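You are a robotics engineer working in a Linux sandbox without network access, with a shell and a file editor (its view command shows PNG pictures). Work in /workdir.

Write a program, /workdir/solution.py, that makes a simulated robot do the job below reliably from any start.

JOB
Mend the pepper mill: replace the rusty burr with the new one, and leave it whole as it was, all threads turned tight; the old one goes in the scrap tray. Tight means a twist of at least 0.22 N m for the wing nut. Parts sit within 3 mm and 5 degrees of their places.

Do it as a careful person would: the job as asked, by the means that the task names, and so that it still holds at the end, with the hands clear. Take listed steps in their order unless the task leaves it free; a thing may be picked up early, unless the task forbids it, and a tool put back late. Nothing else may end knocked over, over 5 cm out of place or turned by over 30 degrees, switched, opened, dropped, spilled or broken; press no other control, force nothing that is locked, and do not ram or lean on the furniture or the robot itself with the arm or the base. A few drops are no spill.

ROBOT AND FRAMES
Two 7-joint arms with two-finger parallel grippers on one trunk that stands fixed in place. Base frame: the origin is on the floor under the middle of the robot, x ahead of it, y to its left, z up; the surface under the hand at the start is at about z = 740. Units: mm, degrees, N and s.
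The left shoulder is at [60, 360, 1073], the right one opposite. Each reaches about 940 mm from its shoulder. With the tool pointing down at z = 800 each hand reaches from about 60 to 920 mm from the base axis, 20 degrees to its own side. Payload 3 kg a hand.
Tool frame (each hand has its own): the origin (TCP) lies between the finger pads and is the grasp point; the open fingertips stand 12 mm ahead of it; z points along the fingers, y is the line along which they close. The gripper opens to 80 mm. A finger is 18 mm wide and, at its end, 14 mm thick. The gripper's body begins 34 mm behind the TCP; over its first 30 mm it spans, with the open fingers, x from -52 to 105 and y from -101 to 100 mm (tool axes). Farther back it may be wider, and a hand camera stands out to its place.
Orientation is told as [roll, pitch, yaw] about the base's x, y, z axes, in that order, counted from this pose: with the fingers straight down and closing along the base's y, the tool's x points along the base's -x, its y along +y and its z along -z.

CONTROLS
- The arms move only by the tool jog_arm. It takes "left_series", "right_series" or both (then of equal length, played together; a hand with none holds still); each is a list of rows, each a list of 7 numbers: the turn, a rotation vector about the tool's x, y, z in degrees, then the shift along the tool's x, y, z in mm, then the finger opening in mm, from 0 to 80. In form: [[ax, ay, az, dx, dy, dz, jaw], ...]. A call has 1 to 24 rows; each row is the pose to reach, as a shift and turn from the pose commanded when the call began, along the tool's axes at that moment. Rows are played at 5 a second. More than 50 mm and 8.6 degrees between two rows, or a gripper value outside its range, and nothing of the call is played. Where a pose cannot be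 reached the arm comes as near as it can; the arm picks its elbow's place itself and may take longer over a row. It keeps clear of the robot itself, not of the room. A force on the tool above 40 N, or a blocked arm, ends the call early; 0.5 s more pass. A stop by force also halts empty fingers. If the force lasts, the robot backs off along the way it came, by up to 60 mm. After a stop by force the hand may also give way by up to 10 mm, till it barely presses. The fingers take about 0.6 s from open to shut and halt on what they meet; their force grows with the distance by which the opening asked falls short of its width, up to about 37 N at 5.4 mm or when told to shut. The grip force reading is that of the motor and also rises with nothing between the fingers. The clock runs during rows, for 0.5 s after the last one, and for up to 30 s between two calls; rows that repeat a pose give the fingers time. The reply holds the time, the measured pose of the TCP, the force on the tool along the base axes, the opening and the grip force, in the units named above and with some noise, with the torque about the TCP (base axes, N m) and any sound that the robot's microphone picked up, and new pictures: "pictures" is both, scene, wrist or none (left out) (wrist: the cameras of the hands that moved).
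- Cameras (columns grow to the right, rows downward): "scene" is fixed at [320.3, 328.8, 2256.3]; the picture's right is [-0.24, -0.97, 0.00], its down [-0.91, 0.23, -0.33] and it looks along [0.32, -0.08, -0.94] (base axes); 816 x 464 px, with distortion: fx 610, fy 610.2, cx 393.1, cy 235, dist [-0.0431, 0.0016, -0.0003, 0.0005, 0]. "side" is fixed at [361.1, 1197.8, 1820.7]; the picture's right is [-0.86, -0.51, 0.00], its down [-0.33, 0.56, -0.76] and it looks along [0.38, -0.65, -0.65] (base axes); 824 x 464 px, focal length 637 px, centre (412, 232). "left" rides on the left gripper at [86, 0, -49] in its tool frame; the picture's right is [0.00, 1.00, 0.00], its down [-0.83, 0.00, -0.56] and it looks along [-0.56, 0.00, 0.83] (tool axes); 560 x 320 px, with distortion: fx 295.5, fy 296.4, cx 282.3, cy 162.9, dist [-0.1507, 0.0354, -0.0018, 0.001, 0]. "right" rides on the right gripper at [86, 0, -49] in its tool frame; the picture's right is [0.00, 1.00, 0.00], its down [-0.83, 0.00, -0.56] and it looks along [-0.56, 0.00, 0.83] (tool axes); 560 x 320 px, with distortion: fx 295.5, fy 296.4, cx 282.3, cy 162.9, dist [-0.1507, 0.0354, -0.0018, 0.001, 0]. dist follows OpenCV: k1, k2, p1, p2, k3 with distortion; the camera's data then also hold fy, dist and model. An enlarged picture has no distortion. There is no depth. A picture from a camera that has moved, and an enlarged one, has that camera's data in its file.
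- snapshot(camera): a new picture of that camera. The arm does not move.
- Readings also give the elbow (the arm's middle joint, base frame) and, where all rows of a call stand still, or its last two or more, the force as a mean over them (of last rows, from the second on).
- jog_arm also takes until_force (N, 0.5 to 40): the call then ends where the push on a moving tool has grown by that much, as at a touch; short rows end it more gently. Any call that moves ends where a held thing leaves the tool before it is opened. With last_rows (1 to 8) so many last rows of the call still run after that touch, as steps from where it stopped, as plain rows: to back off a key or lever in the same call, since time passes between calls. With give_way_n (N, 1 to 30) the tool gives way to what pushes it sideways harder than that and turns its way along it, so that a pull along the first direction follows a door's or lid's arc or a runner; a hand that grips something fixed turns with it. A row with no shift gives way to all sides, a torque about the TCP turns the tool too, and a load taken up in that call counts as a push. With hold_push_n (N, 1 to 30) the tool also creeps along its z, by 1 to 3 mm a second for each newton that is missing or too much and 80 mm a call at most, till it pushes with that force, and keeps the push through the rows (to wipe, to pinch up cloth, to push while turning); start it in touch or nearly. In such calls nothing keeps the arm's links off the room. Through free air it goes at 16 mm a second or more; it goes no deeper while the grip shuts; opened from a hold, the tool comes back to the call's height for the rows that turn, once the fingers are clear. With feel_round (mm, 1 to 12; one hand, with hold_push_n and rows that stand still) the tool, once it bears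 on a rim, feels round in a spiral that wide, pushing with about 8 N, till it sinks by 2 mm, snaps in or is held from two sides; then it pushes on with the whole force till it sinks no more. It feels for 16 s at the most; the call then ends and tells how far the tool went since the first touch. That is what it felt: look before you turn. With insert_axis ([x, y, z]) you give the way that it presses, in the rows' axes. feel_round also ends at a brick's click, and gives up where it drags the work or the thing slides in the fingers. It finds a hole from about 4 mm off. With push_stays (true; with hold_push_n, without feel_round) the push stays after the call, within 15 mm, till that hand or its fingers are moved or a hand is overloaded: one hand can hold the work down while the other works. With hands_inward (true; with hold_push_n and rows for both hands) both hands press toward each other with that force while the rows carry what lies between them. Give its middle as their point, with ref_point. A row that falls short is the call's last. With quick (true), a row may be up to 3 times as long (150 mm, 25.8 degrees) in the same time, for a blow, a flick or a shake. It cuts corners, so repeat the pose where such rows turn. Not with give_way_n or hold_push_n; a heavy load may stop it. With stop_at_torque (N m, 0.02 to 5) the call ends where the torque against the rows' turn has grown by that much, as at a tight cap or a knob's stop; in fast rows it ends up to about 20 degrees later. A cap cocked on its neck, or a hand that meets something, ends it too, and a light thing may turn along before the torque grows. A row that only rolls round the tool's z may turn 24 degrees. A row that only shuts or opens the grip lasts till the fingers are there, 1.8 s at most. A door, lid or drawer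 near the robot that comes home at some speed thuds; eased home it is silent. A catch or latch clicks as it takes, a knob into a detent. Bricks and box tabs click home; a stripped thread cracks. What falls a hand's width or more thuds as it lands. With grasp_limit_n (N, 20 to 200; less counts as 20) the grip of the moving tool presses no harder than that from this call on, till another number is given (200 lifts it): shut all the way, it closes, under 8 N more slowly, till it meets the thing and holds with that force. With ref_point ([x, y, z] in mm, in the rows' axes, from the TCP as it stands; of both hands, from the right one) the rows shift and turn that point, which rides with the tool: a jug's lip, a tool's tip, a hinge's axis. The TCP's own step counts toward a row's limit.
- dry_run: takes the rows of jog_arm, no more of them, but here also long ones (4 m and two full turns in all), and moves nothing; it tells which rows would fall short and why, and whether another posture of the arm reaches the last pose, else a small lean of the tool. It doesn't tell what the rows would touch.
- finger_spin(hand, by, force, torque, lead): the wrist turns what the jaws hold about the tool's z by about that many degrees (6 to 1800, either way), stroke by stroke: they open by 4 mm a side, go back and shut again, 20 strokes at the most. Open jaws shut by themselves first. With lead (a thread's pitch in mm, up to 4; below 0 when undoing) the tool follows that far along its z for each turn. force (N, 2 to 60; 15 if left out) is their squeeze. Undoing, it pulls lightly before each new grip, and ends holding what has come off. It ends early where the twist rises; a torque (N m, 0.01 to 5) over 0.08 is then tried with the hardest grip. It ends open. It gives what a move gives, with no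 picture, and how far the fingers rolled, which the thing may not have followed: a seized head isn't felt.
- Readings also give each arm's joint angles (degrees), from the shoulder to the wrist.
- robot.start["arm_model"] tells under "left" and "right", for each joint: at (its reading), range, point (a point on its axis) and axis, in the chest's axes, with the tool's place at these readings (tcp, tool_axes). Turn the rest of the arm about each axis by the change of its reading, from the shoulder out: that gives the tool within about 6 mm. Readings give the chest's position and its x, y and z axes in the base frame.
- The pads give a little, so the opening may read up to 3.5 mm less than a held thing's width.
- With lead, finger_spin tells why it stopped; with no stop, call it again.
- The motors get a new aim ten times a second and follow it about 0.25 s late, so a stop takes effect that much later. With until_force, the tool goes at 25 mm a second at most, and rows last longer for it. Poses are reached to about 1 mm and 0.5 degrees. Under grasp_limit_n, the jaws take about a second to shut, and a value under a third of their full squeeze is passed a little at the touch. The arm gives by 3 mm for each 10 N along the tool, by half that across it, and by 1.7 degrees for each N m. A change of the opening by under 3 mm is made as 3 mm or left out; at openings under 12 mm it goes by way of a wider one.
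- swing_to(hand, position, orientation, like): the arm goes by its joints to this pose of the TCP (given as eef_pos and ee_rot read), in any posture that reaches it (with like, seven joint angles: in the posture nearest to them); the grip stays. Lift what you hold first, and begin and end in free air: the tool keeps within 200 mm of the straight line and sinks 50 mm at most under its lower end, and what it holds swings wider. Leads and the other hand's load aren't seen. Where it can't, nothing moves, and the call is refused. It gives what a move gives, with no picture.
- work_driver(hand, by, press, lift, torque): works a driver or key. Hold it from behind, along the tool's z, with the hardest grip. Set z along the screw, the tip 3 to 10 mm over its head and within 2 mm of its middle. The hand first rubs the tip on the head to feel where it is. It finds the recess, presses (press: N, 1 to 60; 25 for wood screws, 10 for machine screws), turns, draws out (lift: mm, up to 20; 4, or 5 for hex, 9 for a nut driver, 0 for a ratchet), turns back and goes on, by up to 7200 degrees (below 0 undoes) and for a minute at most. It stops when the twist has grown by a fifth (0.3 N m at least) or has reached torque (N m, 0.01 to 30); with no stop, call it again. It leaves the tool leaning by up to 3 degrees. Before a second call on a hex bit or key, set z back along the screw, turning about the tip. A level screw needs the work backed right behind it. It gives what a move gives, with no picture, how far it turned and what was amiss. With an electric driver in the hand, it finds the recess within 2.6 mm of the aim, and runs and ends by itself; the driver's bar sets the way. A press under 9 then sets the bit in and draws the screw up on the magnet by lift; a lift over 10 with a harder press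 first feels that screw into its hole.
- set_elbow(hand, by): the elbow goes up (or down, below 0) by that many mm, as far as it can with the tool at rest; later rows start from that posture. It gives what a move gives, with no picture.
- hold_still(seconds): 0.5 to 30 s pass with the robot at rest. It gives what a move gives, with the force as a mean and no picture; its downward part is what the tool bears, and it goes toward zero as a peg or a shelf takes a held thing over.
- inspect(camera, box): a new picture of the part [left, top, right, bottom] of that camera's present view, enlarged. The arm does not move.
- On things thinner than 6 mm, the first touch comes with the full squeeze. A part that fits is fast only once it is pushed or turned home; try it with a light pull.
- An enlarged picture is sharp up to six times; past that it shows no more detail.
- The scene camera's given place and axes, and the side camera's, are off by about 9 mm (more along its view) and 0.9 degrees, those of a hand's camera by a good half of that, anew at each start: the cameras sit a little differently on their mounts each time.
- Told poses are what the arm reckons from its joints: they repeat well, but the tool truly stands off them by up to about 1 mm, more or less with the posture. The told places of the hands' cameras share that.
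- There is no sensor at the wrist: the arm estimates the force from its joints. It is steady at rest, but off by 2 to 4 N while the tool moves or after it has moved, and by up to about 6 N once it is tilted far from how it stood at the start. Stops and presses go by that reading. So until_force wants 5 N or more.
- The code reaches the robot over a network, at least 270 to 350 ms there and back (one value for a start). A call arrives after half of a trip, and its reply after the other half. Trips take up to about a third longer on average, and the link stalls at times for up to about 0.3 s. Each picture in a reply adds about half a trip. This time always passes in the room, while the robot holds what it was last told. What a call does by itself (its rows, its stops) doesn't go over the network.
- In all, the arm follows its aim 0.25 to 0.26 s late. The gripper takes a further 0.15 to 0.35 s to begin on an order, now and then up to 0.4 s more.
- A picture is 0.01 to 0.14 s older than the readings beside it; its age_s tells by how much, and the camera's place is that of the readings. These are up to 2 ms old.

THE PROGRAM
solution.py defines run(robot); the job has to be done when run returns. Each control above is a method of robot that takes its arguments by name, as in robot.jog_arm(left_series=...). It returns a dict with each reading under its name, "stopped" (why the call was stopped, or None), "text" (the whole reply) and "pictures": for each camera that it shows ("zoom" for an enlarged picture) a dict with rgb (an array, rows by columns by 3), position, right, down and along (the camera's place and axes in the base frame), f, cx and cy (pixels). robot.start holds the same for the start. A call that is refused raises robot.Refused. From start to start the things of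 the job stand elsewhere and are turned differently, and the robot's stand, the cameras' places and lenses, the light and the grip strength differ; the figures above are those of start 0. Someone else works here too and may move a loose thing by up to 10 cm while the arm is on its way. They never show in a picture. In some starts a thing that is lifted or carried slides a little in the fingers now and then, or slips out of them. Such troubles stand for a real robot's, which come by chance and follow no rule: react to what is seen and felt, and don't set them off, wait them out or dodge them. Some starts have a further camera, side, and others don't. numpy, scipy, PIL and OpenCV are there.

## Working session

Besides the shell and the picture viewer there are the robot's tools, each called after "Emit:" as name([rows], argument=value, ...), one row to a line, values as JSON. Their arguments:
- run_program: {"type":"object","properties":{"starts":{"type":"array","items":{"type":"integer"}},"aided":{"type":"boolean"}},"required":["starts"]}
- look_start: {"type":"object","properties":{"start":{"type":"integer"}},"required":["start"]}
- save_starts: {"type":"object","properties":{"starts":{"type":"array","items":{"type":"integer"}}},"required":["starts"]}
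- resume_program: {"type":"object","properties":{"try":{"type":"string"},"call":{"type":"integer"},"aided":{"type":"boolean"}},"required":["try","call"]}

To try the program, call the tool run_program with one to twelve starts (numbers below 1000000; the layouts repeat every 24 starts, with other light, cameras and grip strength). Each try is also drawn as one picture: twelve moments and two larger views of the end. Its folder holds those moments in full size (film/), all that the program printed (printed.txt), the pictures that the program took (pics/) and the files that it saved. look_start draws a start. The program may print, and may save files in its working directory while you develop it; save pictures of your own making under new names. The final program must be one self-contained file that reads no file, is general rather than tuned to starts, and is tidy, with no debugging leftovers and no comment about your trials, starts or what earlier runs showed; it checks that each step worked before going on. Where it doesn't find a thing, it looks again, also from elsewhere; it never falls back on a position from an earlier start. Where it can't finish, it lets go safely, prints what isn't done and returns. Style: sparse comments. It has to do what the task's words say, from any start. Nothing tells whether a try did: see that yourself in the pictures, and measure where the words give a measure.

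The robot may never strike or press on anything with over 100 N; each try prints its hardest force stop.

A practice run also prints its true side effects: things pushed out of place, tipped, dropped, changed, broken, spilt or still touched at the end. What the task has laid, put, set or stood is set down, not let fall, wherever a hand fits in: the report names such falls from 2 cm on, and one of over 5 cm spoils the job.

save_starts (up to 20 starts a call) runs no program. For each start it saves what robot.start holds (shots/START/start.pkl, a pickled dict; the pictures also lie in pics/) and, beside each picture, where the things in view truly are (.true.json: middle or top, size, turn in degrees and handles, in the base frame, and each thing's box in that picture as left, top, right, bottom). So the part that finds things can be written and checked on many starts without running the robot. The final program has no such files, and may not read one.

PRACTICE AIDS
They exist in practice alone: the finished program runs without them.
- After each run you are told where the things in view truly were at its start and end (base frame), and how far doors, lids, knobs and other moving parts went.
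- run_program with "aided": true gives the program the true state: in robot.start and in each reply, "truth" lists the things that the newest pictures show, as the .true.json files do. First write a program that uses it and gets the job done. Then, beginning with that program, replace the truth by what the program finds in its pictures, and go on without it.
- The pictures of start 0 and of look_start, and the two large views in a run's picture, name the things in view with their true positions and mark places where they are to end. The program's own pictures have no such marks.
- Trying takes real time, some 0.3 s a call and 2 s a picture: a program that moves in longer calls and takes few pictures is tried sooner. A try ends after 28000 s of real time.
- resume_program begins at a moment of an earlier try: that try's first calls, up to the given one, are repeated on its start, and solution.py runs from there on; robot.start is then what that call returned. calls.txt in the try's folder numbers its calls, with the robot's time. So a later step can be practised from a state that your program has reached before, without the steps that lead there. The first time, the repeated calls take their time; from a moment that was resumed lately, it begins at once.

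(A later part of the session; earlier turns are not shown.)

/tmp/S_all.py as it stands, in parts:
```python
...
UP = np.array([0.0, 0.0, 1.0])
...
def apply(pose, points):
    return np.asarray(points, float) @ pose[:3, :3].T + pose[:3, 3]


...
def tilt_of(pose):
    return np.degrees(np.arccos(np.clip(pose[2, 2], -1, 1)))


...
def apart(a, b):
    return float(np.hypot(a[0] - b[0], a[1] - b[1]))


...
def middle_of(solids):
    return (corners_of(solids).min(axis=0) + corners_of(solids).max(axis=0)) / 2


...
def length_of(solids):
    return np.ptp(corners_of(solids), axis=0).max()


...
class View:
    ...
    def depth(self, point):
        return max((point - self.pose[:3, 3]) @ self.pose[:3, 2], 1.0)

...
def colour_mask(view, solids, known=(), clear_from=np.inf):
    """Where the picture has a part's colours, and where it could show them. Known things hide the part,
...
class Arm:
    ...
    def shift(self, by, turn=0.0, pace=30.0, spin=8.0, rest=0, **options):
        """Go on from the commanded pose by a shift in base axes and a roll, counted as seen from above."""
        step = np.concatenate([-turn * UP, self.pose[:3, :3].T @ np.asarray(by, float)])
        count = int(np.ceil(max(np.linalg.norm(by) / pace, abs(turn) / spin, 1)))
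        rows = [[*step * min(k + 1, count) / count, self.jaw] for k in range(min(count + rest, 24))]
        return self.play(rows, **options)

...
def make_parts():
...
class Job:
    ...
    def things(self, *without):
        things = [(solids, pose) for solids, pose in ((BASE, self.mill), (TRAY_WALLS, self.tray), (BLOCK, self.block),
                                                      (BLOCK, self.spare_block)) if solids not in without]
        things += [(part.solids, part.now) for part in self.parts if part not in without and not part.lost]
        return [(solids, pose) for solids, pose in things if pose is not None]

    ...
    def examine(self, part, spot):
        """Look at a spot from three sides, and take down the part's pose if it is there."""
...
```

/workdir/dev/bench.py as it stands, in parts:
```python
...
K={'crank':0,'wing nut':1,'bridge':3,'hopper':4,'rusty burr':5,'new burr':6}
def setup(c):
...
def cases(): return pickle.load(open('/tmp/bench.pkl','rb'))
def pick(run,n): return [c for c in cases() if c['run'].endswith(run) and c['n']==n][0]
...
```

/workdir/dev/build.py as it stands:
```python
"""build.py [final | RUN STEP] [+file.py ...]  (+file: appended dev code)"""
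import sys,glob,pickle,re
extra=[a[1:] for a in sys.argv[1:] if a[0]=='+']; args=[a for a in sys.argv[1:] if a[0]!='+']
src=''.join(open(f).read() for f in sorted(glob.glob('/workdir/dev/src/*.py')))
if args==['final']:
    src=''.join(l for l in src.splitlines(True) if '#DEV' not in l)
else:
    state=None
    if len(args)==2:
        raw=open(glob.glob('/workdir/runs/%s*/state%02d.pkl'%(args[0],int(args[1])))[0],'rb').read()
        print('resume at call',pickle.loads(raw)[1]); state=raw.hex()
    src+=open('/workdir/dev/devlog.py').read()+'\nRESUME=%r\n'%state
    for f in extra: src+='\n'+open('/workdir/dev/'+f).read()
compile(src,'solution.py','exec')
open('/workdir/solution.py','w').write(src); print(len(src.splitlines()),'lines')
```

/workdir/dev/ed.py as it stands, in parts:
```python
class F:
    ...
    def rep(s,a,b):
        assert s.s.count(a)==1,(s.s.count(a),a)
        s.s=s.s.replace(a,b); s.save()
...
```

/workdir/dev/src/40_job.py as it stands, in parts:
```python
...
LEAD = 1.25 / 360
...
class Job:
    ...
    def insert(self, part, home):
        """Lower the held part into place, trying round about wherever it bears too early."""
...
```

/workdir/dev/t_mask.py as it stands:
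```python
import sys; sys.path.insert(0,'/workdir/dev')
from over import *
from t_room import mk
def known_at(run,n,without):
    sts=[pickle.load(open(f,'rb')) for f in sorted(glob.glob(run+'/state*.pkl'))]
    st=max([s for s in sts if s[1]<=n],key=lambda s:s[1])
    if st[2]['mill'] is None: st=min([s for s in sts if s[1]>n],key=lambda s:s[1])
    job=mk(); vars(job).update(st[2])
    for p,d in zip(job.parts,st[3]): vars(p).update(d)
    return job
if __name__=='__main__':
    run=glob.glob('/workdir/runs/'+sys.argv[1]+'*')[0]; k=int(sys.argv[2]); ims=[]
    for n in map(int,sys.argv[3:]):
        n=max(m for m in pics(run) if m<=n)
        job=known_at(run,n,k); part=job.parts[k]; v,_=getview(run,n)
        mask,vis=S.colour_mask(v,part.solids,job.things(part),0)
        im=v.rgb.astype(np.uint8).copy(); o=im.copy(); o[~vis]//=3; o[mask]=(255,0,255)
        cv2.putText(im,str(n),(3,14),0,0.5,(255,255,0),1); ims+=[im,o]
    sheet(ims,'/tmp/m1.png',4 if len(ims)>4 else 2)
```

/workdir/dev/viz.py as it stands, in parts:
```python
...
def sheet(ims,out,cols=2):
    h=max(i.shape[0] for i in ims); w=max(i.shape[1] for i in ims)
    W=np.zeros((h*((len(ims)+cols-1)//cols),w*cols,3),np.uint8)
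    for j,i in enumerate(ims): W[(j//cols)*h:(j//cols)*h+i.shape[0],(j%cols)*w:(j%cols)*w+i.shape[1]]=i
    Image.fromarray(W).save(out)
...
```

```bash
cd /workdir; sed -n 461,910p dev/src/40_job.py
```

```text
            for swing in sorted(swings, key=lambda swing: -overlap(view, part.solids, swing, *mask))[:3]:
                other, other_share = fit(solids, swing, [view], slack, 7, pivot)
                if other_share > max(share + 0.15, 0.5):
                    pose, share = other, other_share
        note("hold " + part.name, inverse(arm.pose) @ pose, share, inverse(pivot) @ pose, inverse(pivot) @ before)  #DEV
        if share > 0.35:
            part.hold = inverse(arm.pose) @ pose
        return tilt_of(inverse(before) @ part.now) > 8

    def lift(self, part):
        mounted = part.mounted
        if mounted and part in self.nuts:
            self.unscrew(part)
        part.arm.shift((part.rise if mounted else 25) * UP, pace=8)

    def carry(self, part, pose, above):
        """Bring the held part over a pose, no higher than the things on its way demand."""
        def lifted(tool):
            bottom = apply(tool, bulk)[:, 2].min() - self.table
            for height in range(70, 206, 15):
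                higher = arm.drawn_in(raised(tool, max(height - bottom, 0)))
                if min(clearance(apply(higher, bulk), known), arm.forearm_clearance(higher, known)) > 25:
                    break
            return higher

        arm, known, goal = part.arm, self.things(part), raised(pose @ inverse(part.hold), above)
        bulk = np.concatenate([hand_points(arm.gap), apply(part.hold, box_points(part.solids, 12.0))])
        if not arm.over(goal):
            way = [lifted(arm.between(arm.pose, goal, k / 15)) for k in range(16)]
            ridge = ConvexHull([*enumerate(tool[2, 3] for tool in way), (0, 0), (15, 0)]).vertices
            note("way " + part.name, *[way[k][:3, 3].round() for k in sorted(ridge)[:-2]])  #DEV
            arm.move(way[-1], via=[way[k] for k in sorted(ridge)[:-3]])
        arm.go(goal, height=ALOFT + 60)

    def release(self, part):
        arm, part.pose, part.arm = part.arm, part.now, None
        arm.set_jaw(min(max(part.opening, arm.gap + 14), 80))
        arm.back_off()

    def free_place(self, arm, part, beside, turns, grip, lie):
        """A pose on bare table near a spot beside the mill, with room for the hand at one of the turns."""
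        wish, known, corners = self.mill[:3, 3] + (*beside, 0), self.things(part), corners_of(part.solids)
        spots = [spot for spot in wish + lattice((-240, 240), (-240, 240), (0, 0), 20)
                 if all(480 < apart(spot, hand.shoulder) < 725 for hand in (arm, self.owner(part)))]
        for stand in ((0, 15, 430), (-60, 15, 480), (60, 15, 480)):
            view = self.view_of(arm, wish, *stand)
            bare = likeness(cv2.medianBlur(view.rgb, 5), view.table)["table"] > 0.4
            for spot, turn in product(sorted(spots, key=lambda spot: apart(spot, wish)), turns):
                pose = frame(yaw=arm.bearing(spot) + turn * arm.sign - arm.angles(lie @ grip)[2]) @ lie
                low, high = apply(pose, corners).min(axis=0), apply(pose, corners).max(axis=0)
                offset = spot - np.append((low + high)[:2] / 2, low[2])
                pose = frame(offset) @ pose
                ground = offset + lattice(*zip(low[:2] - 25, high[:2] + 25), (low[2], low[2]), 6)
                pixels, tool = view.project(ground), self.grounded(pose @ grip, part.opening)
                if (view.shows(pixels).all() and bare[tuple(pixels.astype(int).T[::-1])].mean() > 0.97
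                        and clearance(ground + 5 * UP, known) > 10 and self.room(arm, part, tool, part.opening) > 12):
                    note("place for " + part.name, pose)  #DEV
                    return pose
        raise Trouble(f"there is no room for the {part.name}")

    def usual_place(self, part):
        grip = part.grips[0] if part.arm is None else inverse(part.hold)
        if part is self.burr:
            socket = self.block[:3, 3] + 5 * UP
            return frame(socket, self.left.bearing(socket) - yaw_of(grip @ tool_at((0, 0, 0), 0)))
        turns = [part.turn + more for more in (0, 30, -30, 90)]
        return self.free_place(self.owner(part), part, part.beside, turns, grip, frame(pitch=part.stance))

    def set_down(self, part, pose):
        arm = part.arm
        goal = pose @ inverse(part.hold)
        self.carry(part, pose, 40)
        for _ in range(3):
            swung = self.check_hold(part)
            better = pose @ inverse(part.hold)
            if not swung or self.room(arm, part, raised(better, 3), arm.gap) > 0:
                goal = better
            if not swung:
                break
            goal = raised(goal, self.table - lowest(part.solids, goal @ part.hold))
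            arm.go(raised(goal, 40))
        arm.go(raised(goal, 20))
        height = arm.lower(raised(goal, -8)) - 8
        note("set down " + part.name, height)  #DEV
        if height > 12:
            raise Blocked(f"something lies where the {part.name} was to go")
        self.release(part)
        if tilt_of(part.pose) < 10:
            part.pose = frame((*part.pose[:2, 3], pose[2, 3]), yaw_of(part.pose))

    def handle(self, part, deliver, settled=lambda part: False):
        """Take a part and deliver it, beginning anew wherever it slips away or does not get there."""
        for _ in range(8):
            try:
                if part.arm is None:
                    self.take(part)
                if deliver(part):
                    return
            except Slipped:
                arm, part.pose, part.arm = part.arm, part.now, None
                note("SLIPPED " + part.name, part.pose)  #DEV
                arm.set_jaw(part.opening)
                self.search(part)
                if settled(part):
                    return
            except Blocked:
                note("BLOCKED " + part.name, traceback.format_exc().splitlines()[-1])  #DEV
                for arm in (self.left, self.right):
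                    if arm.at[2] < self.table + 220:
                        with suppress(Slipped):
                            arm.shift(30 * UP, pace=8)
        raise Trouble(f"the {part.name} does not get to its place")

    def park(self, part):
        def lay_aside(part):
            self.lift(part)
            pose, room = None, 0
            if places:
                pose, _, room = self.best_grip(part.arm, part, places.pop(), [inverse(part.hold)])
            self.set_down(part, pose if room > 0 else self.usual_place(part))
            return True

        places = [self.usual_place(part)]
        self.handle(part, lay_aside, self.on_table)

    def take_off(self, part):
        """Park a part of the mill. If it falls where the other parts bar the way, it is left for later."""
        if part.mounted:
            part.done = False
            try:
                self.park(part)
            except OutOfReach:
                note("LEFT FOR LATER " + part.name)  #DEV
                if part.mounted:
                    raise

    def empty_hopper(self):
        """Tip the hopper out low over bare table. Returns its tipped pose."""
        def pour(part):
            self.lift(part)
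            pivot = frame((*(place @ grip)[:2, 3], self.table + 90), heading(place[:3, 1]) - 90)
            tips = [pivot @ frame(pitch=angle) @ frame(-grip[:3, 3]) @ grip for angle in (0, 50, 100, 125)]
            self.carry(part, tips[0] @ part.hold, 0)
            part.arm.move(tips[-1], via=tips[1:-1], rest=3)
            note("POURED", part.arm.pose)  #DEV
            part.arm.move(tips[0], via=tips[-2:0:-1])
            self.set_down(part, part.pose)
            return True

        grip = self.hopper.grips[0]
        place = self.free_place(self.left, self.hopper, (-60, 320), (-120, -115, -125), grip, frame(pitch=100))
        self.handle(self.hopper, pour, self.on_table)
        return place

    def fetch_strays(self):
        for part in self.covers:
            if not self.on_table(part):
                with suppress(OutOfReach):
                    self.search(part)
                if part in self.nuts and (part.lost or self.in_hopper(part, part.pose)):
                    part.pose, part.lost = self.empty_hopper(), True
            if not self.on_table(part):
                self.park(part)

    def clear_base(self):
        """Fetch whatever has fallen onto the mill or into the hopper. The burr comes out first if it bars the way."""
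        try:
            self.fetch_strays()
        except OutOfReach:
            self.scrap()
            self.take_off(self.burr)
            self.fetch_strays()

    def insert(self, part, home):
        """Lower the held part into place, trying round about wherever it bears too early."""
        arm, slack = part.arm, 10.5 if part in self.nuts else 3.5
        tries = [(offset, 0) for offset in RINGS]
        if part is self.crank:
            sense = 1 if arm.yaw < arm.bearing(arm.at) - 45 else -1
            tries = list(zip(RINGS[:1] * 5 + RINGS[:7] * 2 + RINGS, cycle(sense * twist for twist in TWISTS)))
        centre, level, count = home, np.inf, 0
        while count < len(tries):
            offset, twist = tries[count]
            aim = frame(offset) @ centre
            goal = aim @ frame(yaw=twist) @ inverse(part.hold)
            if level < np.inf:
                arm.shift(4 * UP)
            arm.settle(raised(goal, min(level + 4.5, part.rise)))
            height = arm.lower(raised(goal, -4)) - 4
            if slack < height < level - 4:
                self.check_hold(part)
                height = part.now[2, 3] - home[2, 3]
            note("insert " + part.name, height, offset, twist)  #DEV
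            if height < slack:
                return True
            if height < level - 1.2:
                centre, level, count = aim, height, 0
            count += 1
        return False

    def point_crank(self):
        """Turn the seated crank to where it pointed before, with the hexagon in the middle of its play."""
        crank = self.crank
        for _ in range(3):
            error = yaw_of(inverse(crank.home) @ crank.now)
            note("crank off by", error)  #DEV
            if abs(error) < 1:
                break
            crank.arm.shift(0.2 * UP, -error, spin=5)
            self.check_hold(crank)
        for turn in (-HEX_PLAY, 2 * HEX_PLAY, -HEX_PLAY):
            crank.arm.shift(0.1 * UP, turn, spin=5)

    def mount(self, part):
        arm = part.arm
        self.lift(part)
        for _ in range(3):
            home, _, room = self.best_grip(arm, part, part.home, [inverse(part.hold)])
            if part in self.nuts:
                home, room = frame(home[:3, 3], arm.bearing(home[:3, 3]) + 100), 0
            note("mount " + part.name, home, room)  #DEV
            if room < -3:
                break
            self.carry(part, home, part.rise + 3)
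            if not self.check_hold(part):
                break
        if room < -3 or not self.insert(part, home):
            arm.shift(part.rise * UP, pace=8)
            self.set_down(part, self.usual_place(part))
            return False
        fast = part not in self.nuts or self.screw(part)
        if part is self.crank:
            self.point_crank()
        self.release(part)
        return self.seated(part, home) and fast

    def seated(self, part, home):
        """See whether a part that has just been let go sits in its place."""
        views = []
        for stands in (ROUND_ABOUT[2:0:-1], ROUND_ABOUT[::3]):
            views += [self.view_of(self.left, apply(self.mill, 145 * UP), *stand) for stand in stands]
            if part in (self.crank, *self.nuts):
                pose, share = self.pointing(part, views)
            else:
                pose, share = fit(part.solids, home, views, (1, 1, 3, 2, 2, 3), reach=5, others=self.things(part))
            note("seated " + part.name, pose, share, inverse(home) @ pose)  #DEV
            askew = part is self.crank and abs(yaw_of(inverse(home) @ pose)) > 4
            placed = apart(pose[:3, 3], home[:3, 3]) < 3 and -7 < pose[2, 3] - home[2, 3] < 3
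            if share > 0.35 and placed and tilt_of(pose) < 5 and not askew:
                part.pose = frame(home[:3, 3], yaw_of(pose))
                return True
        if share > 0.5:
            part.pose = pose
        else:
            self.search(part)
        return False

    def put_on(self, part):
        if not part.done:
            self.handle(part, self.mount)
            part.done = True

    # ------------------------------------------------------------ threads

    def wind_back(self, nut, turn, rise=0.0):
        """Let go of the nut and turn the hand by itself."""
        self.left.holding = False
        self.left.play([[0, 0, 0, 0, 0, -rise, self.left.jaw], [0, 0, 0, 0, 0, -rise, nut.opening]]
                       + [[0, 0, -turn * k / 8, 0, 0, -rise, nut.opening] for k in range(1, 9)])

    def stroke(self, turn, after=(), **options):
        """Grip the nut and turn it along its thread."""
        arm = self.left
        rows = [[0, 0, -turn * k / 8, 0, 0, -LEAD * turn * k / 8, 0] for k in range(9)]
        stopped = arm.play(rows + [np.add(rows[-1], (0, 0, 0, 0, 0, -rise, 0)) for rise in after], **options)
        if not NUT_GAPS[0] < arm.gap < NUT_GAPS[1]:
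            raise Slipped("the wing nut is not in the fingers")
        return stopped

    def unscrew(self, nut):
        arm = self.left
        turn = np.clip(arm.bearing(arm.at) + 100 - arm.yaw, 0, 188)
        for stroke in range(24):
            level = arm.at[2] + LEAD * turn
            self.stroke(turn, after=(4.5, 4.5))
            note("undo", stroke, arm.at[2] - level, arm.at, arm.gap)  #DEV
            if arm.at[2] - level > 2.1:
                arm.holding, self.strokes = True, max(self.strokes, stroke)
                return
            turn = 180
            sink = 0.6 * (stroke < 4)
            self.wind_back(nut, -turn, -4.5 - sink)
            nut.hold = frame(-sink * UP) @ nut.hold
        raise Trouble("the wing nut does not come off")

    def screw(self, nut):
        """Run a nut that lies on its stud down the thread, and tell whether it has come tight."""
        arm = self.left
        arm.set_jaw(nut.opening)
        arm.settle(tool_at(nut.home[:3, 3] + 23 * UP, arm.yaw))
        arm.set_jaw(0)
        arm.shift(-UP)
        for _ in range(self.strokes - 2):
            stopped = self.stroke(-180, stop_at_torque=0.7)
            note("do", _, arm.at, arm.angles(arm.pose), arm.gap, arm.read("wrist_torque"), stopped)  #DEV
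            if stopped:
                break
            self.wind_back(nut, 180)
        return self.tighten(nut)

    def grip_afresh(self, nut, turn):
        """Turn the hand back and take the nut again. Returns the twist that is read with the fingers open."""
        arm = self.left
        self.wind_back(nut, turn)
        arm.shift(0 * UP, rest=4)
        idle = arm.twist
        note("TW grip", idle)  #DEV
        if not arm.clasp(*NUT_GAPS):
            raise Slipped("the wing nut is not in the fingers")
        return idle

    def tighten(self, nut):
        """Turn the nut on, slowly and then in steps, till it comes up hard or its wings force the fingers."""
        arm, rubbing = self.left, False
        end = arm.bearing(arm.at) - 80
        for _ in range(8):
            idle, peak = self.grip_afresh(nut, 180 * (arm.yaw < end + 10)), 0.0
            while not rubbing and arm.yaw > end + 5:
                turn = max(end - arm.yaw, -92)
                rubbing = arm.shift(LEAD * turn * UP, turn, spin=4, stop_at_torque=RUBBING)
            for _ in range(int((arm.yaw - end) // 4)):
                arm.shift(-4 * LEAD * UP, -4, rest=2)
                note("TW", arm.twist - idle, arm.gap, arm.yaw, peek(self, arm), arm.read("contact_force"))  #DEV
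                peak = max(peak, arm.twist - idle)
                prised, skidded = arm.gap > 22.5, arm.twist - idle < peak - 0.7
                if peak > (FIRM if prised or skidded else HARD_UP):
                    note("TW end", arm.read("grip_force"))  #DEV
                    return True
        return False

    # ------------------------------------------------------------ steps

    def in_tray(self, part):
        points = apply(inverse(self.tray) @ part.pose, corners_of(part.solids))
        return np.all(np.abs(points).max(axis=0) < (92, 62, 48))

    def lay_in_tray(self, part):
        arm = self.right
        self.lift(part)
        if arm.angles(arm.pose)[1] < -20:
            arm.go(tool_at((self.tray[0, 3] - 50, self.tray[1, 3], self.table + 235), 0, -20), height=self.table + 235)
        for _ in range(4):
            along = nearest(yaw_of(self.tray), 170, 180)
            goal = tool_at(self.tray[:3, 3] - 3 * unit(along) + 23 * UP, along, 33)
            arm.go(frame(60 * unit(along)) @ raised(goal, 170), height=self.table + 190)
            tray, share = fit(TRAY, self.tray, [arm.look()], (6, 6, 0, 0, 0, 5), 10, others=self.things(TRAY_WALLS))
            note("tray again", tray, share)  #DEV
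            if share > 0.4:
                break
            arm.go(arm.drawn_in(frame(110 * unit(along - 90)) @ raised(arm.pose, 90)))
            tray = self.tray_in(arm.look())
            self.tray = self.tray if tray is None else tray
        else:
            raise Trouble("the scrap tray is not to be found")
        goal, self.tray = tray @ inverse(self.tray) @ goal, tray
        arm.go(raised(goal, 60))
        arm.go(raised(goal, 30))
        arm.lower(raised(goal, -12))
        note("tray touch", arm.at[2] - goal[2, 3])  #DEV
        self.release(part)
        if not self.sighted(part, arm.look()):
            self.search(part)
        return self.in_tray(part)

    def scrap(self):
        """Lay the rusty burr in the tray. Should it fall in, it is laid down anew if a hand can get at it."""
        if not self.rusty.done:
            try:
                self.handle(self.rusty, self.lay_in_tray)
            except OutOfReach:
                if self.rusty.lost or not self.in_tray(self.rusty):
                    raise
            self.rusty.done = True

    def steps(self):
        near, far = self.nuts
        return [("take off the crank", self.take_off, self.crank),
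                ("take off the first wing nut", self.take_off, near),
                ("take off the second wing nut", self.take_off, far),
                ("take off the bridge", self.take_off, self.bridge),
                ("take off the hopper", self.take_off, self.hopper),
                ("clear the base", self.clear_base),
                ("lay the rusty burr in the tray", self.scrap),
                ("put in the new burr", self.put_on, self.burr),
                ("put on the hopper", self.put_on, self.hopper),
                ("put on the bridge", self.put_on, self.bridge),
                ("screw on the first wing nut", self.put_on, far),
                ("screw on the second wing nut", self.put_on, near),
                ("put on the crank", self.put_on, self.crank)]

    def mend(self):
        """Work through the steps. A part that has fallen into the mill is got out by taking the mill apart again."""
        self.to_do = [("find the mill, the tray and the new burr", self.survey)] + self.steps()
        self.to_do = self.to_do[resume(self):]  #DEV
        spare_rounds = 2
        while self.to_do:
            checkpoint(self, 14 - len(self.to_do), self.to_do[0][0])  #DEV
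            _, action, *parts = self.to_do[0]
            try:
                action(*parts)
                self.to_do.pop(0)
            except OutOfReach:
                note("OUT OF REACH", traceback.format_exc().splitlines()[-1])  #DEV
                in_mill = any(not self.on_table(part) and apart(part.spot, self.mill[:3, 3]) < 200 for part in parts)
                if not (in_mill and spare_rounds):
                    raise
                self.to_do, spare_rounds = self.steps(), spare_rounds - 1

    def finish(self):
        """Put down whatever is still held and take the hands away."""
        for part in self.parts:
            if part.arm is not None:
                with suppress(Trouble, self.robot.Refused):
                    if not part.mounted:
                        self.set_down(part, self.usual_place(part))
            if part.arm is not None:
                with suppress(Trouble, self.robot.Refused):
                    part.arm.lower(raised(part.arm.pose, self.table - part.arm.at[2]))
                    self.release(part)
        for arm in (self.left, self.right):
            with suppress(Trouble, self.robot.Refused):
                self.withdraw(arm)


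def run(robot):
    robot = Logged(robot)  #DEV
    job = Job(robot)
    robot.job = job  #DEV
    try:
        job.mend()
        print("The mill is mended.")
    except Exception as trouble:
        print(f"Stopped: {trouble}. Not done: {'; '.join(step[0] for step in job.to_do)}.")
        note("GAVE UP", traceback.format_exc())  #DEV
    job.finish()
    robot.snapshot(camera="scene")  #DEV
```

```bash
cd /workdir; cat dev/twstat.py; python dev/twstat.py 054 54 | tail -30; python dev/twstat.py 052 22 | tail -30
```

```text
import glob,re,sys
for d in sorted(glob.glob('/workdir/runs/%s*'%sys.argv[1])):
    if len(sys.argv)>2 and d.split('start')[-1] not in sys.argv[2:]: continue
    out='## '+d.split('start')[-1]; rows=[]
    for l in open(d+'/log.txt'):
        if ' TW grip' in l: rows.append('|')
        elif ' TW end' in l: out+='\n  %s ... %s end %s'%(sum(r!='|' for r in rows),' '.join(rows[-17:]),l.split()[-1]); rows=[]
        elif ' TW ' in l:
            m=re.search(r'TW (\S+) (\S+) (\S+) \[(\S*)\]',l); rows.append('%s:%.1f'%(m[4][:-2],float(m[1]))+('(g%.0f)'%float(m[2]) if float(m[2])>19 else ''))
        elif 'SOUND' in l and 'thud' not in l: out+=' '+l
    print(out)
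## 54
  22 ... 149:1.0 145:1.0 141:1.1 138:1.2 134:1.2 131:1.2 127:1.3 126:1.3 124:1.4(g19) | 121:1.4(g20) 118:1.4(g20) 114:1.4(g21) 111:1.6(g21) 107:1.7(g21) 106:1.7(g22) 105:2.2(g25) end 34.7
  77 ... 162:1.3(g20) 158:1.2(g20) 155:1.3(g20) 151:1.5(g20) 147:1.4(g20) 144:1.4(g21) 140:1.4(g21) 136:1.4(g21) 133:1.5(g21) | 129:1.5(g21) 126:1.5(g22) 122:1.6(g22) 118:1.4(g22) 114:1.4(g22) 111:1.6(g22) 107:1.4(g23) end 34.3
## 22
  5 ... | | | | -105:1.0 -105:1.3 -105:1.6(g20) -105:1.8(g22) -105:2.4(g25) end 0.00
  23 ... 86:0.6(g25) 86:0.6(g25) 86:0.5(g25) 86:0.5(g25) :0.2(g24) :0.0 :0.2 :0.2 | | -118:1.2 -118:1.4(g20) -118:1.7(g22) -118:0.8(g25) -118:0.7(g25) -118:0.8(g26) -118:0.8(g27) end 0.00
```

```bash
cd /workdir; cat dev/bench.py; cat dev/bench_mk.py; ls -la /tmp/bench.pkl; ls runs | tail -20
```

```text
import sys,time; sys.path.insert(0,'/workdir/dev')
from t_mask import *
K={'crank':0,'wing nut':1,'bridge':3,'hopper':4,'rusty burr':5,'new burr':6}
def setup(c):
    job=known_at(c['run'],c['n'],0); k=K[c['name']]
    if k==1:
        a,b=job.nuts
        on=[p for p in (a,b) if p.lost] or ([a] if a.mounted and b.mounted else [p for p in (b,a) if not p.mounted][:1] if all(not p.mounted for p in (a,b)) or a.done or b.done else [p for p in (a,b) if p.mounted])
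        part=on[0]
        near=[p for p in (a,b) if S.apart(p.pose[:3,3],c['truth'][0])<8]
        if near: part=near[0]
    else: part=job.parts[k]
    return job,part,[getview(c['run'],m)[0] for m in c['ns']]
def cases(): return pickle.load(open('/tmp/bench.pkl','rb'))
def pick(run,n): return [c for c in cases() if c['run'].endswith(run) and c['n']==n][0]
def crop(v,im,p,r=95):
    x,y=v.project(np.array(p,float)).astype(int); im=np.pad(im,((r,r),(r,r),(0,0)))
    x,y=np.clip(x,0,559),np.clip(y,0,319); return im[y:y+2*r,x:x+2*r]
"""collects all examine cases -> /tmp/bench.pkl"""
import sys; sys.path.insert(0,'/workdir/dev')
from t_mask import *
NAMES={'crank':('crank',0),'wing nut':('wing nut',1),'bridge':('red bridge',3),'hopper':('green hopper',4),'rusty burr':('rusty burr',5),'new burr':('burr',6)}
cases=[]
for d in sorted(glob.glob('/workdir/runs/0[3-9]*')):
    try: N=notes(d); P=sorted(pics(d))
    except Exception: continue
    truth={}
    for i,(n,t,v) in enumerate(N):
        if 'truth' in t: truth.setdefault(v[0],[]).append(v[1:])
        if t.startswith('examine') and len(v)>=4:
            name=t[8:]; tn,k=NAMES[name]
            if tn not in truth: continue
            spot=np.array(v[3]); T=truth[tn][-1]
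            if k==1: T=min(truth[tn][-2:],key=lambda e:np.linalg.norm(np.array(e[0])-spot))
            try: job=known_at(d,n,k)
            except Exception as e: continue
            if job.mill is None: continue
            if k==1: k=min((1,2),key=lambda j:-1e9 if job.parts[j].lost else -S.apart(job.parts[j].pose[:3,3],job.parts[j].home[:3,3])*0+ (0 if j==1 else 1))
            cases.append(dict(run=d,n=n,name=name,ns=[m for m in P if m<=n][-3:],spot=spot,truth=T,was=v[:3]))
pickle.dump(cases,open('/tmp/bench.pkl','wb'))
import collections
print(collections.Counter((c['name'],S.apart(c['spot'],c['truth'][0])<80) for c in cases))
for c in cases:
    if c['name']=='new burr': print(c['run'][14:],c['n'],c['spot'].round(),c['truth'][:3],'%.2f %.2f'%tuple(c['was'][1:3]),S.apply(c['was'][0],(0,0,68)).round())
-rw-r--r-- 1 agent agent 312275 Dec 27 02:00 /tmp/bench.pkl
053_start19
053_start20
053_start22
053_start23
053_start5
053_start54
053_start7
053_start9
054_start2
054_start22
054_start4
054_start49
054_start50
054_start54
054_start56
054_start60
054_start63
054_start65
054_start66
054_start7
```

```bash
cd /workdir; python - <<'E'
import sys; sys.path.insert(0,'dev')
from ed import F
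f=F('40')
f.rep("""                arm.shift(-4 * LEAD * UP, -4, rest=2)
""","""                gap = arm.gap
                arm.shift(-4 * LEAD * UP, -4, rest=2)
""")
f.rep("prised, skidded = arm.gap > 22.5, arm.twist - idle < peak - 0.7","prised, skidded = arm.gap > np.clip(gap + 1, 22.5, 25), arm.twist - idle < peak - 0.7")
E
cat dev/ed.py; grep -n "prised" dev/src/40_job.py; python dev/bench_mk.py
```

```text
class F:
    def __init__(s,name):
        import glob
        s.p=glob.glob('/workdir/dev/src/%s*.py'%name)[0] if name[0].isdigit() else '/workdir/dev/'+name
        s.s=open(s.p).read()
    def rep(s,a,b):
        assert s.s.count(a)==1,(s.s.count(a),a)
        s.s=s.s.replace(a,b); s.save()
    def between(s,a,b,new):
        i=s.s.index(a); j=s.s.index(b,i+1) if b else len(s.s); s.s=s.s[:i]+new+s.s[j:]; s.save()
    def save(s): open(s.p,'w').write(s.s)
796:                prised, skidded = arm.gap > np.clip(gap + 1, 22.5, 25), arm.twist - idle < peak - 0.7
797:                if peak > (FIRM if prised or skidded else HARD_UP):
Counter({('wing nut', True): 481, ('hopper', True): 84, ('new burr', False): 49, ('crank', True): 47, ('bridge', True): 46, ('rusty burr', True): 43, ('new burr', True): 37, ('wing nut', False): 26, ('crank', False): 24, ('rusty burr', False): 1, ('bridge', False): 1, ('hopper', False): 1})
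035_start10 302 [749. 150. 827.] [(776.0, -93.0, 753.0), -64.0, 97] 0.16 0.24 [758. 151. 836.]
035_start10 309 [773. -96. 757.] [(776.0, -93.0, 753.0), -64.0, 97] 0.44 0.62 [776. -93. 755.]
035_start10 338 [544. 131. 759.] [(552.0, 139.0, 753.0), -24.0, 97] 0.53 0.84 [552. 139. 752.]
035_start2 234 [799. 119. 839.] [(800.0, 120.0, 861.0), -79.0, 0] 0.15 0.70 [799. 119. 859.]
035_start2 242 [827. 111. 826.] [(800.0, 120.0, 861.0), -79.0, 0] 0.15 0.73 [799. 119. 859.]
035_start2 248 [744. 113. 828.] [(800.0, 120.0, 861.0), -79.0, 0] 0.16 0.72 [799. 119. 859.]
035_start2 256 [879. 138. 758.] [(800.0, 120.0, 861.0), -79.0, 0] 0.21 0.19 [836. 144. 858.]
035_start2 263 [730. 313. 763.] [(800.0, 120.0, 861.0), -79.0, 0] 0.11 0.30 [725. 318. 793.]
035_start2 271 [834.  53. 826.] [(800.0, 120.0, 861.0), -79.0, 0] 0.16 0.27 [821. 119. 862.]
035_start2 277 [674. -28. 763.] [(800.0, 120.0, 861.0), -79.0, 0] 0.05 0.17 [634. -41. 758.]
037_start12 219 [685.  56. 761.] [(682.0, 58.0, 753.0), 52.0, 97] 0.50 0.72 [682.  58. 754.]
037_start12 246 [526. 152. 759.] [(534.0, 158.0, 753.0), -8.0, 97] 0.62 0.86 [534. 158. 753.]
037_start3 220 [801. 121. 840.] [(803.0, 120.0, 824.0), -54.0, 96] 0.31 0.30 [804. 121. 824.]
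037_start3 228 [795. 113. 833.] [(803.0, 120.0, 824.0), -54.0, 96] 0.34 0.33 [804. 121. 825.]
037_start3 235 [789. 264. 760.] [(803.0, 120.0, 824.0), -54.0, 96] 0.07 0.29 [801. 293. 771.]
037_start3 244 [657. 258. 761.] [(803.0, 120.0, 824.0), -54.0, 96] 0.18 0.27 [734. 267. 821.]
037_start3 250 [1050.  277.  764.] [(803.0, 120.0, 824.0), -54.0, 96] 0.11 0.32 [1035.  287.  837.]
037_start3 259 [ 808. -123.  761.] [(803.0, 120.0, 824.0), -54.0, 96] 0.07 0.23 [ 769. -134.  812.]
037_start3 266 [693. 547. 757.] [(803.0, 120.0, 824.0), -54.0, 96] 0.08 0.44 [694. 566. 745.]
037_start3 275 [881. 117. 761.] [(803.0, 120.0, 824.0), -54.0, 96] 0.25 0.27 [814. 149. 853.]
037_start3 281 [717.  -3. 759.] [(803.0, 120.0, 824.0), -54.0, 96] 0.03 0.14 [687. -34. 750.]
037_start3 289 [1005.  362.  758.] [(803.0, 120.0, 824.0), -54.0, 96] 0.09 0.25 [1027.  382.  847.]
037_start3 296 [ 494. -673.  762.] [(803.0, 120.0, 824.0), -54.0, 96] 0.00 0.19 [ 498. -675.  782.]
037_start3 304 [779.  77. 821.] [(803.0, 120.0, 824.0), -54.0, 96] 0.36 0.38 [804. 121. 825.]
037_start3 310 [845.  79. 821.] [(803.0, 120.0, 824.0), -54.0, 96] 0.33 0.37 [804. 121. 825.]
037_start3 320 [685.  22. 760.] [(803.0, 120.0, 824.0), -54.0, 96] 0.03 0.18 [688. -35. 756.]
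037_start3 327 [1014.  314.  755.] [(803.0, 120.0, 824.0), -54.0, 96] 0.10 0.29 [1054.  336.  853.]
037_start3 335 [796. 350. 759.] [(803.0, 120.0, 824.0), -54.0, 96] 0.07 0.32 [792. 295. 784.]
037_start3 349 [801. 121. 840.] [(803.0, 120.0, 824.0), -54.0, 96] 0.32 0.29 [804. 121. 824.]
037_start3 357 [794. 113. 833.] [(803.0, 120.0, 824.0), -54.0, 96] 0.32 0.36 [803. 121. 825.]
037_start3 364 [789. 264. 760.] [(803.0, 120.0, 824.0), -54.0, 96] 0.08 0.28 [804. 282. 786.]
037_start3 373 [1048.  278.  764.] [(803.0, 120.0, 824.0), -54.0, 96] 0.11 0.32 [1035.  286.  837.]
037_start3 382 [ 805. -123.  761.] [(803.0, 120.0, 824.0), -54.0, 96] 0.04 0.17 [ 766. -123.  824.]
037_start3 389 [692. 548. 756.] [(803.0, 120.0, 824.0), -54.0, 96] 0.08 0.35 [698. 577. 756.]
037_start3 398 [881. 114. 761.] [(803.0, 120.0, 824.0), -54.0, 96] 0.26 0.24 [814. 147. 851.]
037_start3 405 [ 874. -149.  761.] [(803.0, 120.0, 824.0), -54.0, 96] 0.15 0.31 [ 877. -169.  751.]
037_start3 413 [ 473. -495.  762.] [(803.0, 120.0, 824.0), -54.0, 96] 0.03 0.36 [ 444. -427.  766.]
037_start3 420 [ 552. -684.  761.] [(803.0, 120.0, 824.0), -54.0, 96] 0.00 0.16 [ 550. -687.  782.]
037_start3 428 [779.  77. 821.] [(803.0, 120.0, 824.0), -54.0, 96] 0.36 0.38 [804. 121. 824.]
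037_start3 434 [853. 136. 818.] [(803.0, 120.0, 824.0), -54.0, 96] 0.33 0.30 [804. 121. 823.]
037_start3 444 [683.  23. 760.] [(803.0, 120.0, 824.0), -54.0, 96] 0.04 0.19 [686. -33. 757.]
037_start3 451 [1009.  314.  755.] [(803.0, 120.0, 824.0), -54.0, 96] 0.10 0.18 [1039.  348.  852.]
037_start3 459 [791. 349. 759.] [(803.0, 120.0, 824.0), -54.0, 96] 0.09 0.31 [797. 295. 781.]
037_start3 478 [688. 809. 758.] [(803.0, 120.0, 824.0), -54.0, 96] 0.04 0.28 [718. 784. 802.]
037_start3 493 [801. 121. 840.] [(803.0, 120.0, 824.0), -54.0, 96] 0.32 0.29 [804. 121. 825.]
037_start3 501 [795. 113. 833.] [(803.0, 120.0, 824.0), -54.0, 96] 0.33 0.31 [804. 121. 824.]
037_start3 508 [786. 264. 760.] [(803.0, 120.0, 824.0), -54.0, 96] 0.08 0.24 [805. 279. 783.]
037_start3 517 [833. 295. 763.] [(803.0, 120.0, 824.0), -54.0, 96] 0.07 0.25 [804. 297. 780.]
037_start3 523 [657. 260. 761.] [(803.0, 120.0, 824.0), -54.0, 96] 0.12 0.18 [691. 239. 815.]
037_start3 532 [ 806. -123.  761.] [(803.0, 120.0, 824.0), -54.0, 96] 0.07 0.23 [ 777. -130.  812.]
037_start3 539 [695. 548. 756.] [(803.0, 120.0, 824.0), -54.0, 96] 0.08 0.39 [708. 573. 746.]
037_start3 548 [881. 118. 761.] [(803.0, 120.0, 824.0), -54.0, 96] 0.25 0.24 [811. 132. 832.]
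037_start3 554 [950. -15. 762.] [(803.0, 120.0, 824.0), -54.0, 96] 0.07 0.35 [918. -29. 800.]
037_start3 562 [ 470. -490.  762.] [(803.0, 120.0, 824.0), -54.0, 96] 0.03 0.31 [ 444. -452.  764.]
037_start3 569 [ 552. -683.  761.] [(803.0, 120.0, 824.0), -54.0, 96] 0.00 0.16 [ 552. -686.  781.]
037_start3 577 [779.  77. 821.] [(803.0, 120.0, 824.0), -54.0, 96] 0.36 0.44 [804. 121. 824.]
037_start3 584 [806. 338. 754.] [(803.0, 120.0, 824.0), -54.0, 96] 0.09 0.26 [799. 294. 772.]
037_start3 592 [654.   5. 759.] [(803.0, 120.0, 824.0), -54.0, 96] 0.03 0.20 [663.  13. 768.]
037_start3 600 [1011.  314.  755.] [(803.0, 120.0, 824.0), -54.0, 96] 0.09 0.17 [1056.  362.  840.]
037_start3 620 [727. 809. 757.] [(803.0, 120.0, 824.0), -54.0, 96] 0.05 0.21 [748. 673. 961.]
040_start3 221 [801. 121. 840.] [(767.0, 99.0, 876.0), -79.0, 0] 0.14 0.33 [791. 134. 821.]
040_start3 229 [791.  95. 833.] [(767.0, 99.0, 876.0), -79.0, 0] 0.14 0.27 [793. 136. 836.]
040_start3 236 [788. 263. 760.] [(767.0, 99.0, 876.0), -79.0, 0] 0.05 0.24 [800. 298. 774.]
040_start3 244 [754.  73. 825.] [(767.0, 99.0, 876.0), -79.0, 0] 0.28 0.55 [768.  99. 875.]
041_start3 216 [801. 121. 840.] [(789.0, 140.0, 876.0), -75.0, 0] 0.17 0.29 [791. 143. 839.]
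041_start3 224 [815. 130. 834.] [(789.0, 140.0, 876.0), -75.0, 0] 0.16 0.34 [800. 149. 849.]
041_start3 230 [693.  13. 760.] [(789.0, 140.0, 876.0), -75.0, 0] 0.04 0.17 [681. -30. 755.]
041_start3 238 [767.  92. 824.] [(789.0, 140.0, 876.0), -75.0, 0] 0.20 0.31 [793. 139. 850.]
041_start3 244 [880. 137. 758.] [(789.0, 140.0, 876.0), -75.0, 0] 0.16 0.25 [805. 141. 840.]
041_start3 252 [817. 173. 828.] [(789.0, 140.0, 876.0), -75.0, 0] 0.17 0.31 [796. 138. 839.]
041_start3 259 [794. 258. 756.] [(789.0, 140.0, 876.0), -75.0, 0] 0.13 0.20 [822. 209. 873.]
041_start3 268 [851. 116. 829.] [(789.0, 140.0, 876.0), -75.0, 0] 0.19 0.28 [788. 135. 862.]
041_start3 274 [748. 131. 828.] [(789.0, 140.0, 876.0), -75.0, 0] 0.36 0.56 [789. 141. 882.]
054_start7 225 [800. 119. 840.] [(840.0, 57.0, 819.0), 177.0, 105] 0.09 0.27 [827.  84. 835.]
054_start7 233 [838.  76. 827.] [(840.0, 57.0, 819.0), 177.0, 105] 0.09 0.26 [824.  87. 836.]
054_start7 239 [675. -22. 760.] [(840.0, 57.0, 819.0), 177.0, 105] 0.06 0.20 [662. -24. 807.]
054_start7 247 [766. 179. 830.] [(840.0, 57.0, 819.0), 177.0, 105] 0.16 0.31 [844. 195. 894.]
054_start7 253 [879. 135. 758.] [(840.0, 57.0, 819.0), 177.0, 105] 0.07 0.41 [864.  77. 789.]
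054_start7 261 [825. 111. 831.] [(840.0, 57.0, 819.0), 177.0, 105] 0.09 0.24 [829.  79. 830.]
054_start7 268 [ 816. -124.  762.] [(840.0, 57.0, 819.0), 177.0, 105] 0.07 0.23 [777. -77. 862.]
054_start7 279 [851.   3. 761.] [(840.0, 57.0, 819.0), 177.0, 105] 0.17 0.24 [841.  18. 865.]
054_start7 286 [813. 334. 759.] [(840.0, 57.0, 819.0), 177.0, 105] 0.06 0.23 [773. 313. 764.]
054_start7 294 [889.  87. 759.] [(840.0, 57.0, 819.0), 177.0, 105] 0.16 0.22 [862. 106. 900.]
054_start7 301 [686. 295. 760.] [(840.0, 57.0, 819.0), 177.0, 105] 0.21 0.29 [719. 261. 835.]
054_start7 309 [783. 405. 758.] [(840.0, 57.0, 819.0), 177.0, 105] 0.07 0.29 [763. 353. 799.]
054_start7 317 [903.  23. 756.] [(840.0, 57.0, 819.0), 177.0, 105] 0.17 0.53 [865.  69. 791.]
```

```bash
cd /workdir; cat dev/t_mask.py; python dev/t_mask.py 054_start7 6 221 222 223 224 225 226 227 228 229 230 231 232 233 2>&1 | tail
```

```text
import sys; sys.path.insert(0,'/workdir/dev')
from over import *
from t_room import mk
def known_at(run,n,without):
    sts=[pickle.load(open(f,'rb')) for f in sorted(glob.glob(run+'/state*.pkl'))]
    st=max([s for s in sts if s[1]<=n],key=lambda s:s[1])
    if st[2]['mill'] is None: st=min([s for s in sts if s[1]>n],key=lambda s:s[1])
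    job=mk(); vars(job).update(st[2])
    for p,d in zip(job.parts,st[3]): vars(p).update(d)
    return job
if __name__=='__main__':
    run=glob.glob('/workdir/runs/'+sys.argv[1]+'*')[0]; k=int(sys.argv[2]); ims=[]
    for n in map(int,sys.argv[3:]):
        n=max(m for m in pics(run) if m<=n)
        job=known_at(run,n,k); part=job.parts[k]; v,_=getview(run,n)
        mask,vis=S.colour_mask(v,part.solids,job.things(part),0)
        im=v.rgb.astype(np.uint8).copy(); o=im.copy(); o[~vis]//=3; o[mask]=(255,0,255)
        cv2.putText(im,str(n),(3,14),0,0.5,(255,255,0),1); ims+=[im,o]
    sheet(ims,'/tmp/m1.png',4 if len(ims)>4 else 2)
```

```bash
cd /workdir; cat > /tmp/v1.py <<'E'
import sys; sys.path.insert(0,'/workdir/dev')
from bench import *
c=pick(sys.argv[1],int(sys.argv[2])); job,part,views=setup(c); ims=[]
print(c['truth'],c['spot'])
for v in views:
    mask,vis=S.colour_mask(v,part.solids,job.things(part),v.depth(c['spot'])-0.4*136)
    im=v.rgb.astype(np.uint8).copy(); o=im.copy(); o[~vis]//=3; o[mask]=(255,0,255)
    ims+=[im,o]
sheet(ims,'/tmp/m1.png',2)
E
python /tmp/v1.py 054_start7 233
```

```text
[(840.0, 57.0, 819.0), 177.0, 105, (777.0, 862.0)] [837.9257922   75.98890914 826.70008806]
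```

View /tmp/m1.png

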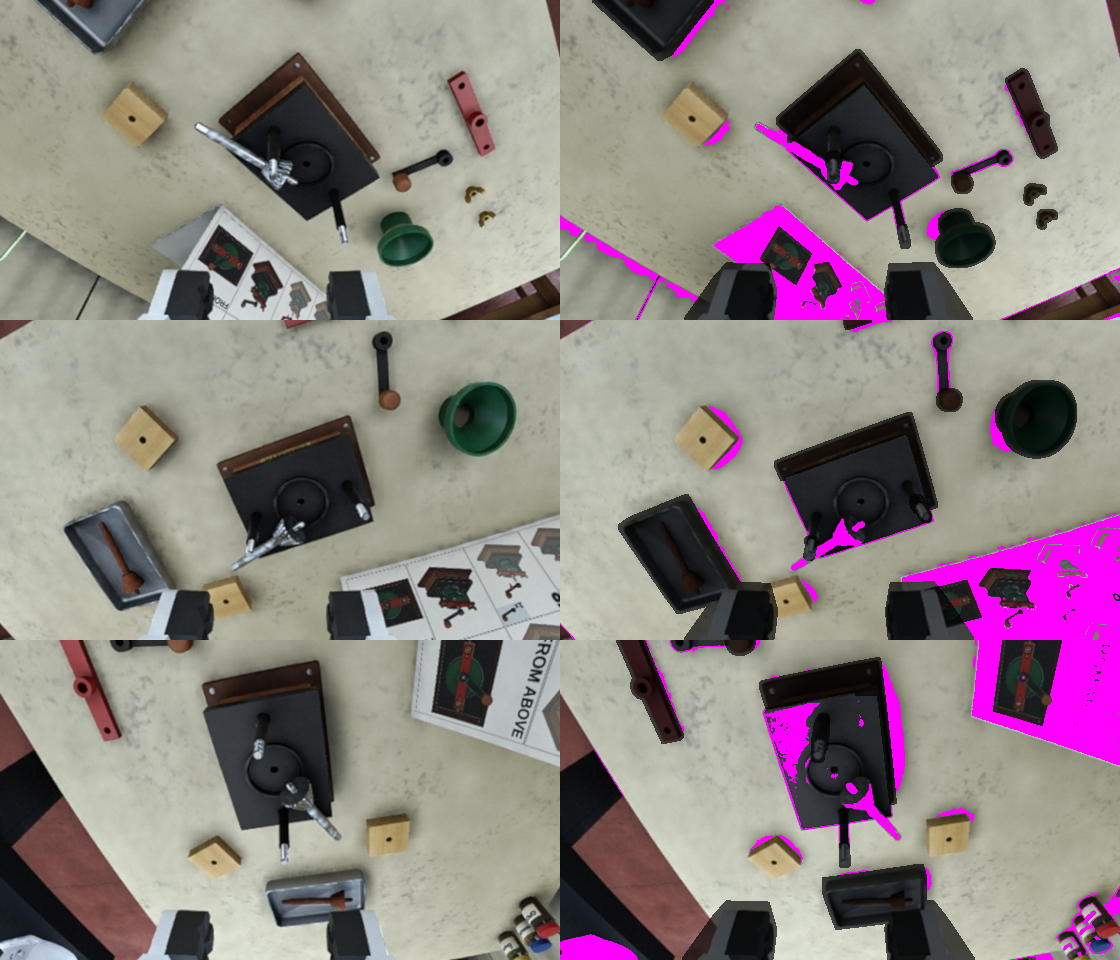

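```bash
cd /workdir; head -30 dev/over.py; cat > dev/bench_run.py <<'E'
"""python dev/bench_run.py NAME [every] : runs the examine logic of the current solution on logged cases"""
import sys; sys.path.insert(0,'/workdir/dev')
from bench import *
from multiprocessing import Pool
def one(c):
    job,part,views=setup(c); it=iter(views); res={}
    job.view_of=lambda *a: next(it)
    real=S.locate
    def spy(*a,**k):
        res['r']=real(*a,**k); return res['r']
    S.locate=spy; t=time.time()
    try: ok=job.examine(part,c['spot'])
    finally: S.locate=real
    pose,cover,share=res['r'][:3]
    mid=S.apply(pose,S.middle_of(part.solids)); err=np.linalg.norm(mid-np.array(c['truth'][0])); dt=abs(S.tilt_of(pose)-c['truth'][2])
    return c,ok,err,dt,cover,share,time.time()-t
if __name__=='__main__':
    S.note=lambda *a:None
    names=sys.argv[1].split(','); every=int(sys.argv[2]) if len(sys.argv)>2 else 1
    cs=[c for c in cases() if c['name'] in names and not c['run'].endswith('041_start3')][::every]
    if 'new burr' in names:
        seen=set(); keep=[]
        for c in cs:
            key=(c['run'],*(c['spot']/25).round())
            if key not in seen: keep.append(c); seen.add(key)
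        cs=keep
    with Pool(2) as p: R=p.map(one,cs)
    import collections; n=collections.Counter()
    for c,ok,err,dt,cover,share,t in R:
        near=S.apart(c['spot'],c['truth'][0])<0.5*S.length_of(S.make_parts()[K[c['name']]].solids)+15; right=err<6 and dt<15
        kind=('OK' if right else 'FALSE') if ok else ('MISS' if near else 'none')
        n[c['name'],kind]+=1
        if kind!='none' and (kind!='OK' or 'new burr' in names) or '-v' in sys.argv: print('%-5s %s %s %d err %.1f dtilt %.0f cover %.2f share %.2f (was %.2f %.2f) %.1fs'%(kind,c['name'],c['run'][14:],c['n'],err,dt,cover,share,*c['was'][1:3],t))
    print(sorted(n.items()), 'time %.1f'%np.mean([r[-1] for r in R]))
    print('none max', sorted([(round(r[4],2),round(r[5],2)) for r in R if not r[1] and r[2]>20],key=sum)[-6:])
E
python dev/build.py; time python dev/bench_run.py "new burr"
```

```text
"""over.py RUN [pattern|numbers...] -> /tmp/m1.png with model outlines"""
import sys,glob,pickle,re; sys.path.insert(0,'/workdir/dev')
from viz import *; S=lib()
def notes(run):
    out=[]
    with open(run+'/notes.pkl','rb') as f:
        while True:
            try: out.append(pickle.load(f))
            except Exception: return out
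def trace(run):
    T={}
    for l in open(run+'/trace.txt'):
        m=re.match(r'(\d+) \S+ \S+ (\w) (\[.*?\]) (\[.*?\]) .* gap (\S+)',l)
        if m: T[int(m[1])]=(eval(m[3]),eval(m[4]),float(m[5]))
    return T
SOL={'crank':S.CRANK,'nut':S.NUT,'bridge':S.BRIDGE,'hopper':S.HOPPER,'rusty':S.burr_solids('rust'),'new burr':S.burr_solids('steel'),'block':S.STOCK,'tray':S.TRAY}
def pics(run):
    ns=[int(x) for x in open(run+'/picorder.txt').read().split()]
    fs=sorted(glob.glob(run+'/pics/*.png'),key=lambda f:int(f.split('/')[-1].split('_')[0]))
    return dict(zip(ns,fs[-len(ns):]))
def getview(run,n):
    st=pickle.load(open(sorted(glob.glob(run+'/state*.pkl'))[-1],'rb'))
    f=pics(run)[n]
    side=f.split('_')[-1][:-4]
    if side not in('left','right'): return S.View(load(f),np.eye(4)),None
    a=st[4][side=='right']; v=S.View(load(f),a['fix'],a['tint'])
    p,r,g=trace(run)[n]; tool=S.tool_at(p,r[2],r[1],r[0]); v.fingers=[(S.fingers(g),tool)]
    return v,tool
if __name__=='__main__':
    run=glob.glob('/workdir/runs/'+sys.argv[1]+'*')[0]; ims=[]; N=notes(run)
1793 linesmultiprocessing.pool.RemoteTraceback: 
"""
Traceback (most recent call last):
  File "/workdir/dev/bench_run.py", line 14, in one
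    pose,cover,share=res['r'][:3]
                     ~~~^^^^^
KeyError: 'r'
"""

The above exception was the direct cause of the following exception:

Traceback (most recent call last):
  File "/workdir/dev/bench_run.py", line 27, in <module>
    with Pool(2) as p: R=p.map(one,cs)
                         ~~~~~^^^^^^^^
KeyError: 'r'

real	0m16.198s
user	0m30.499s
sys	0m0.256s
```

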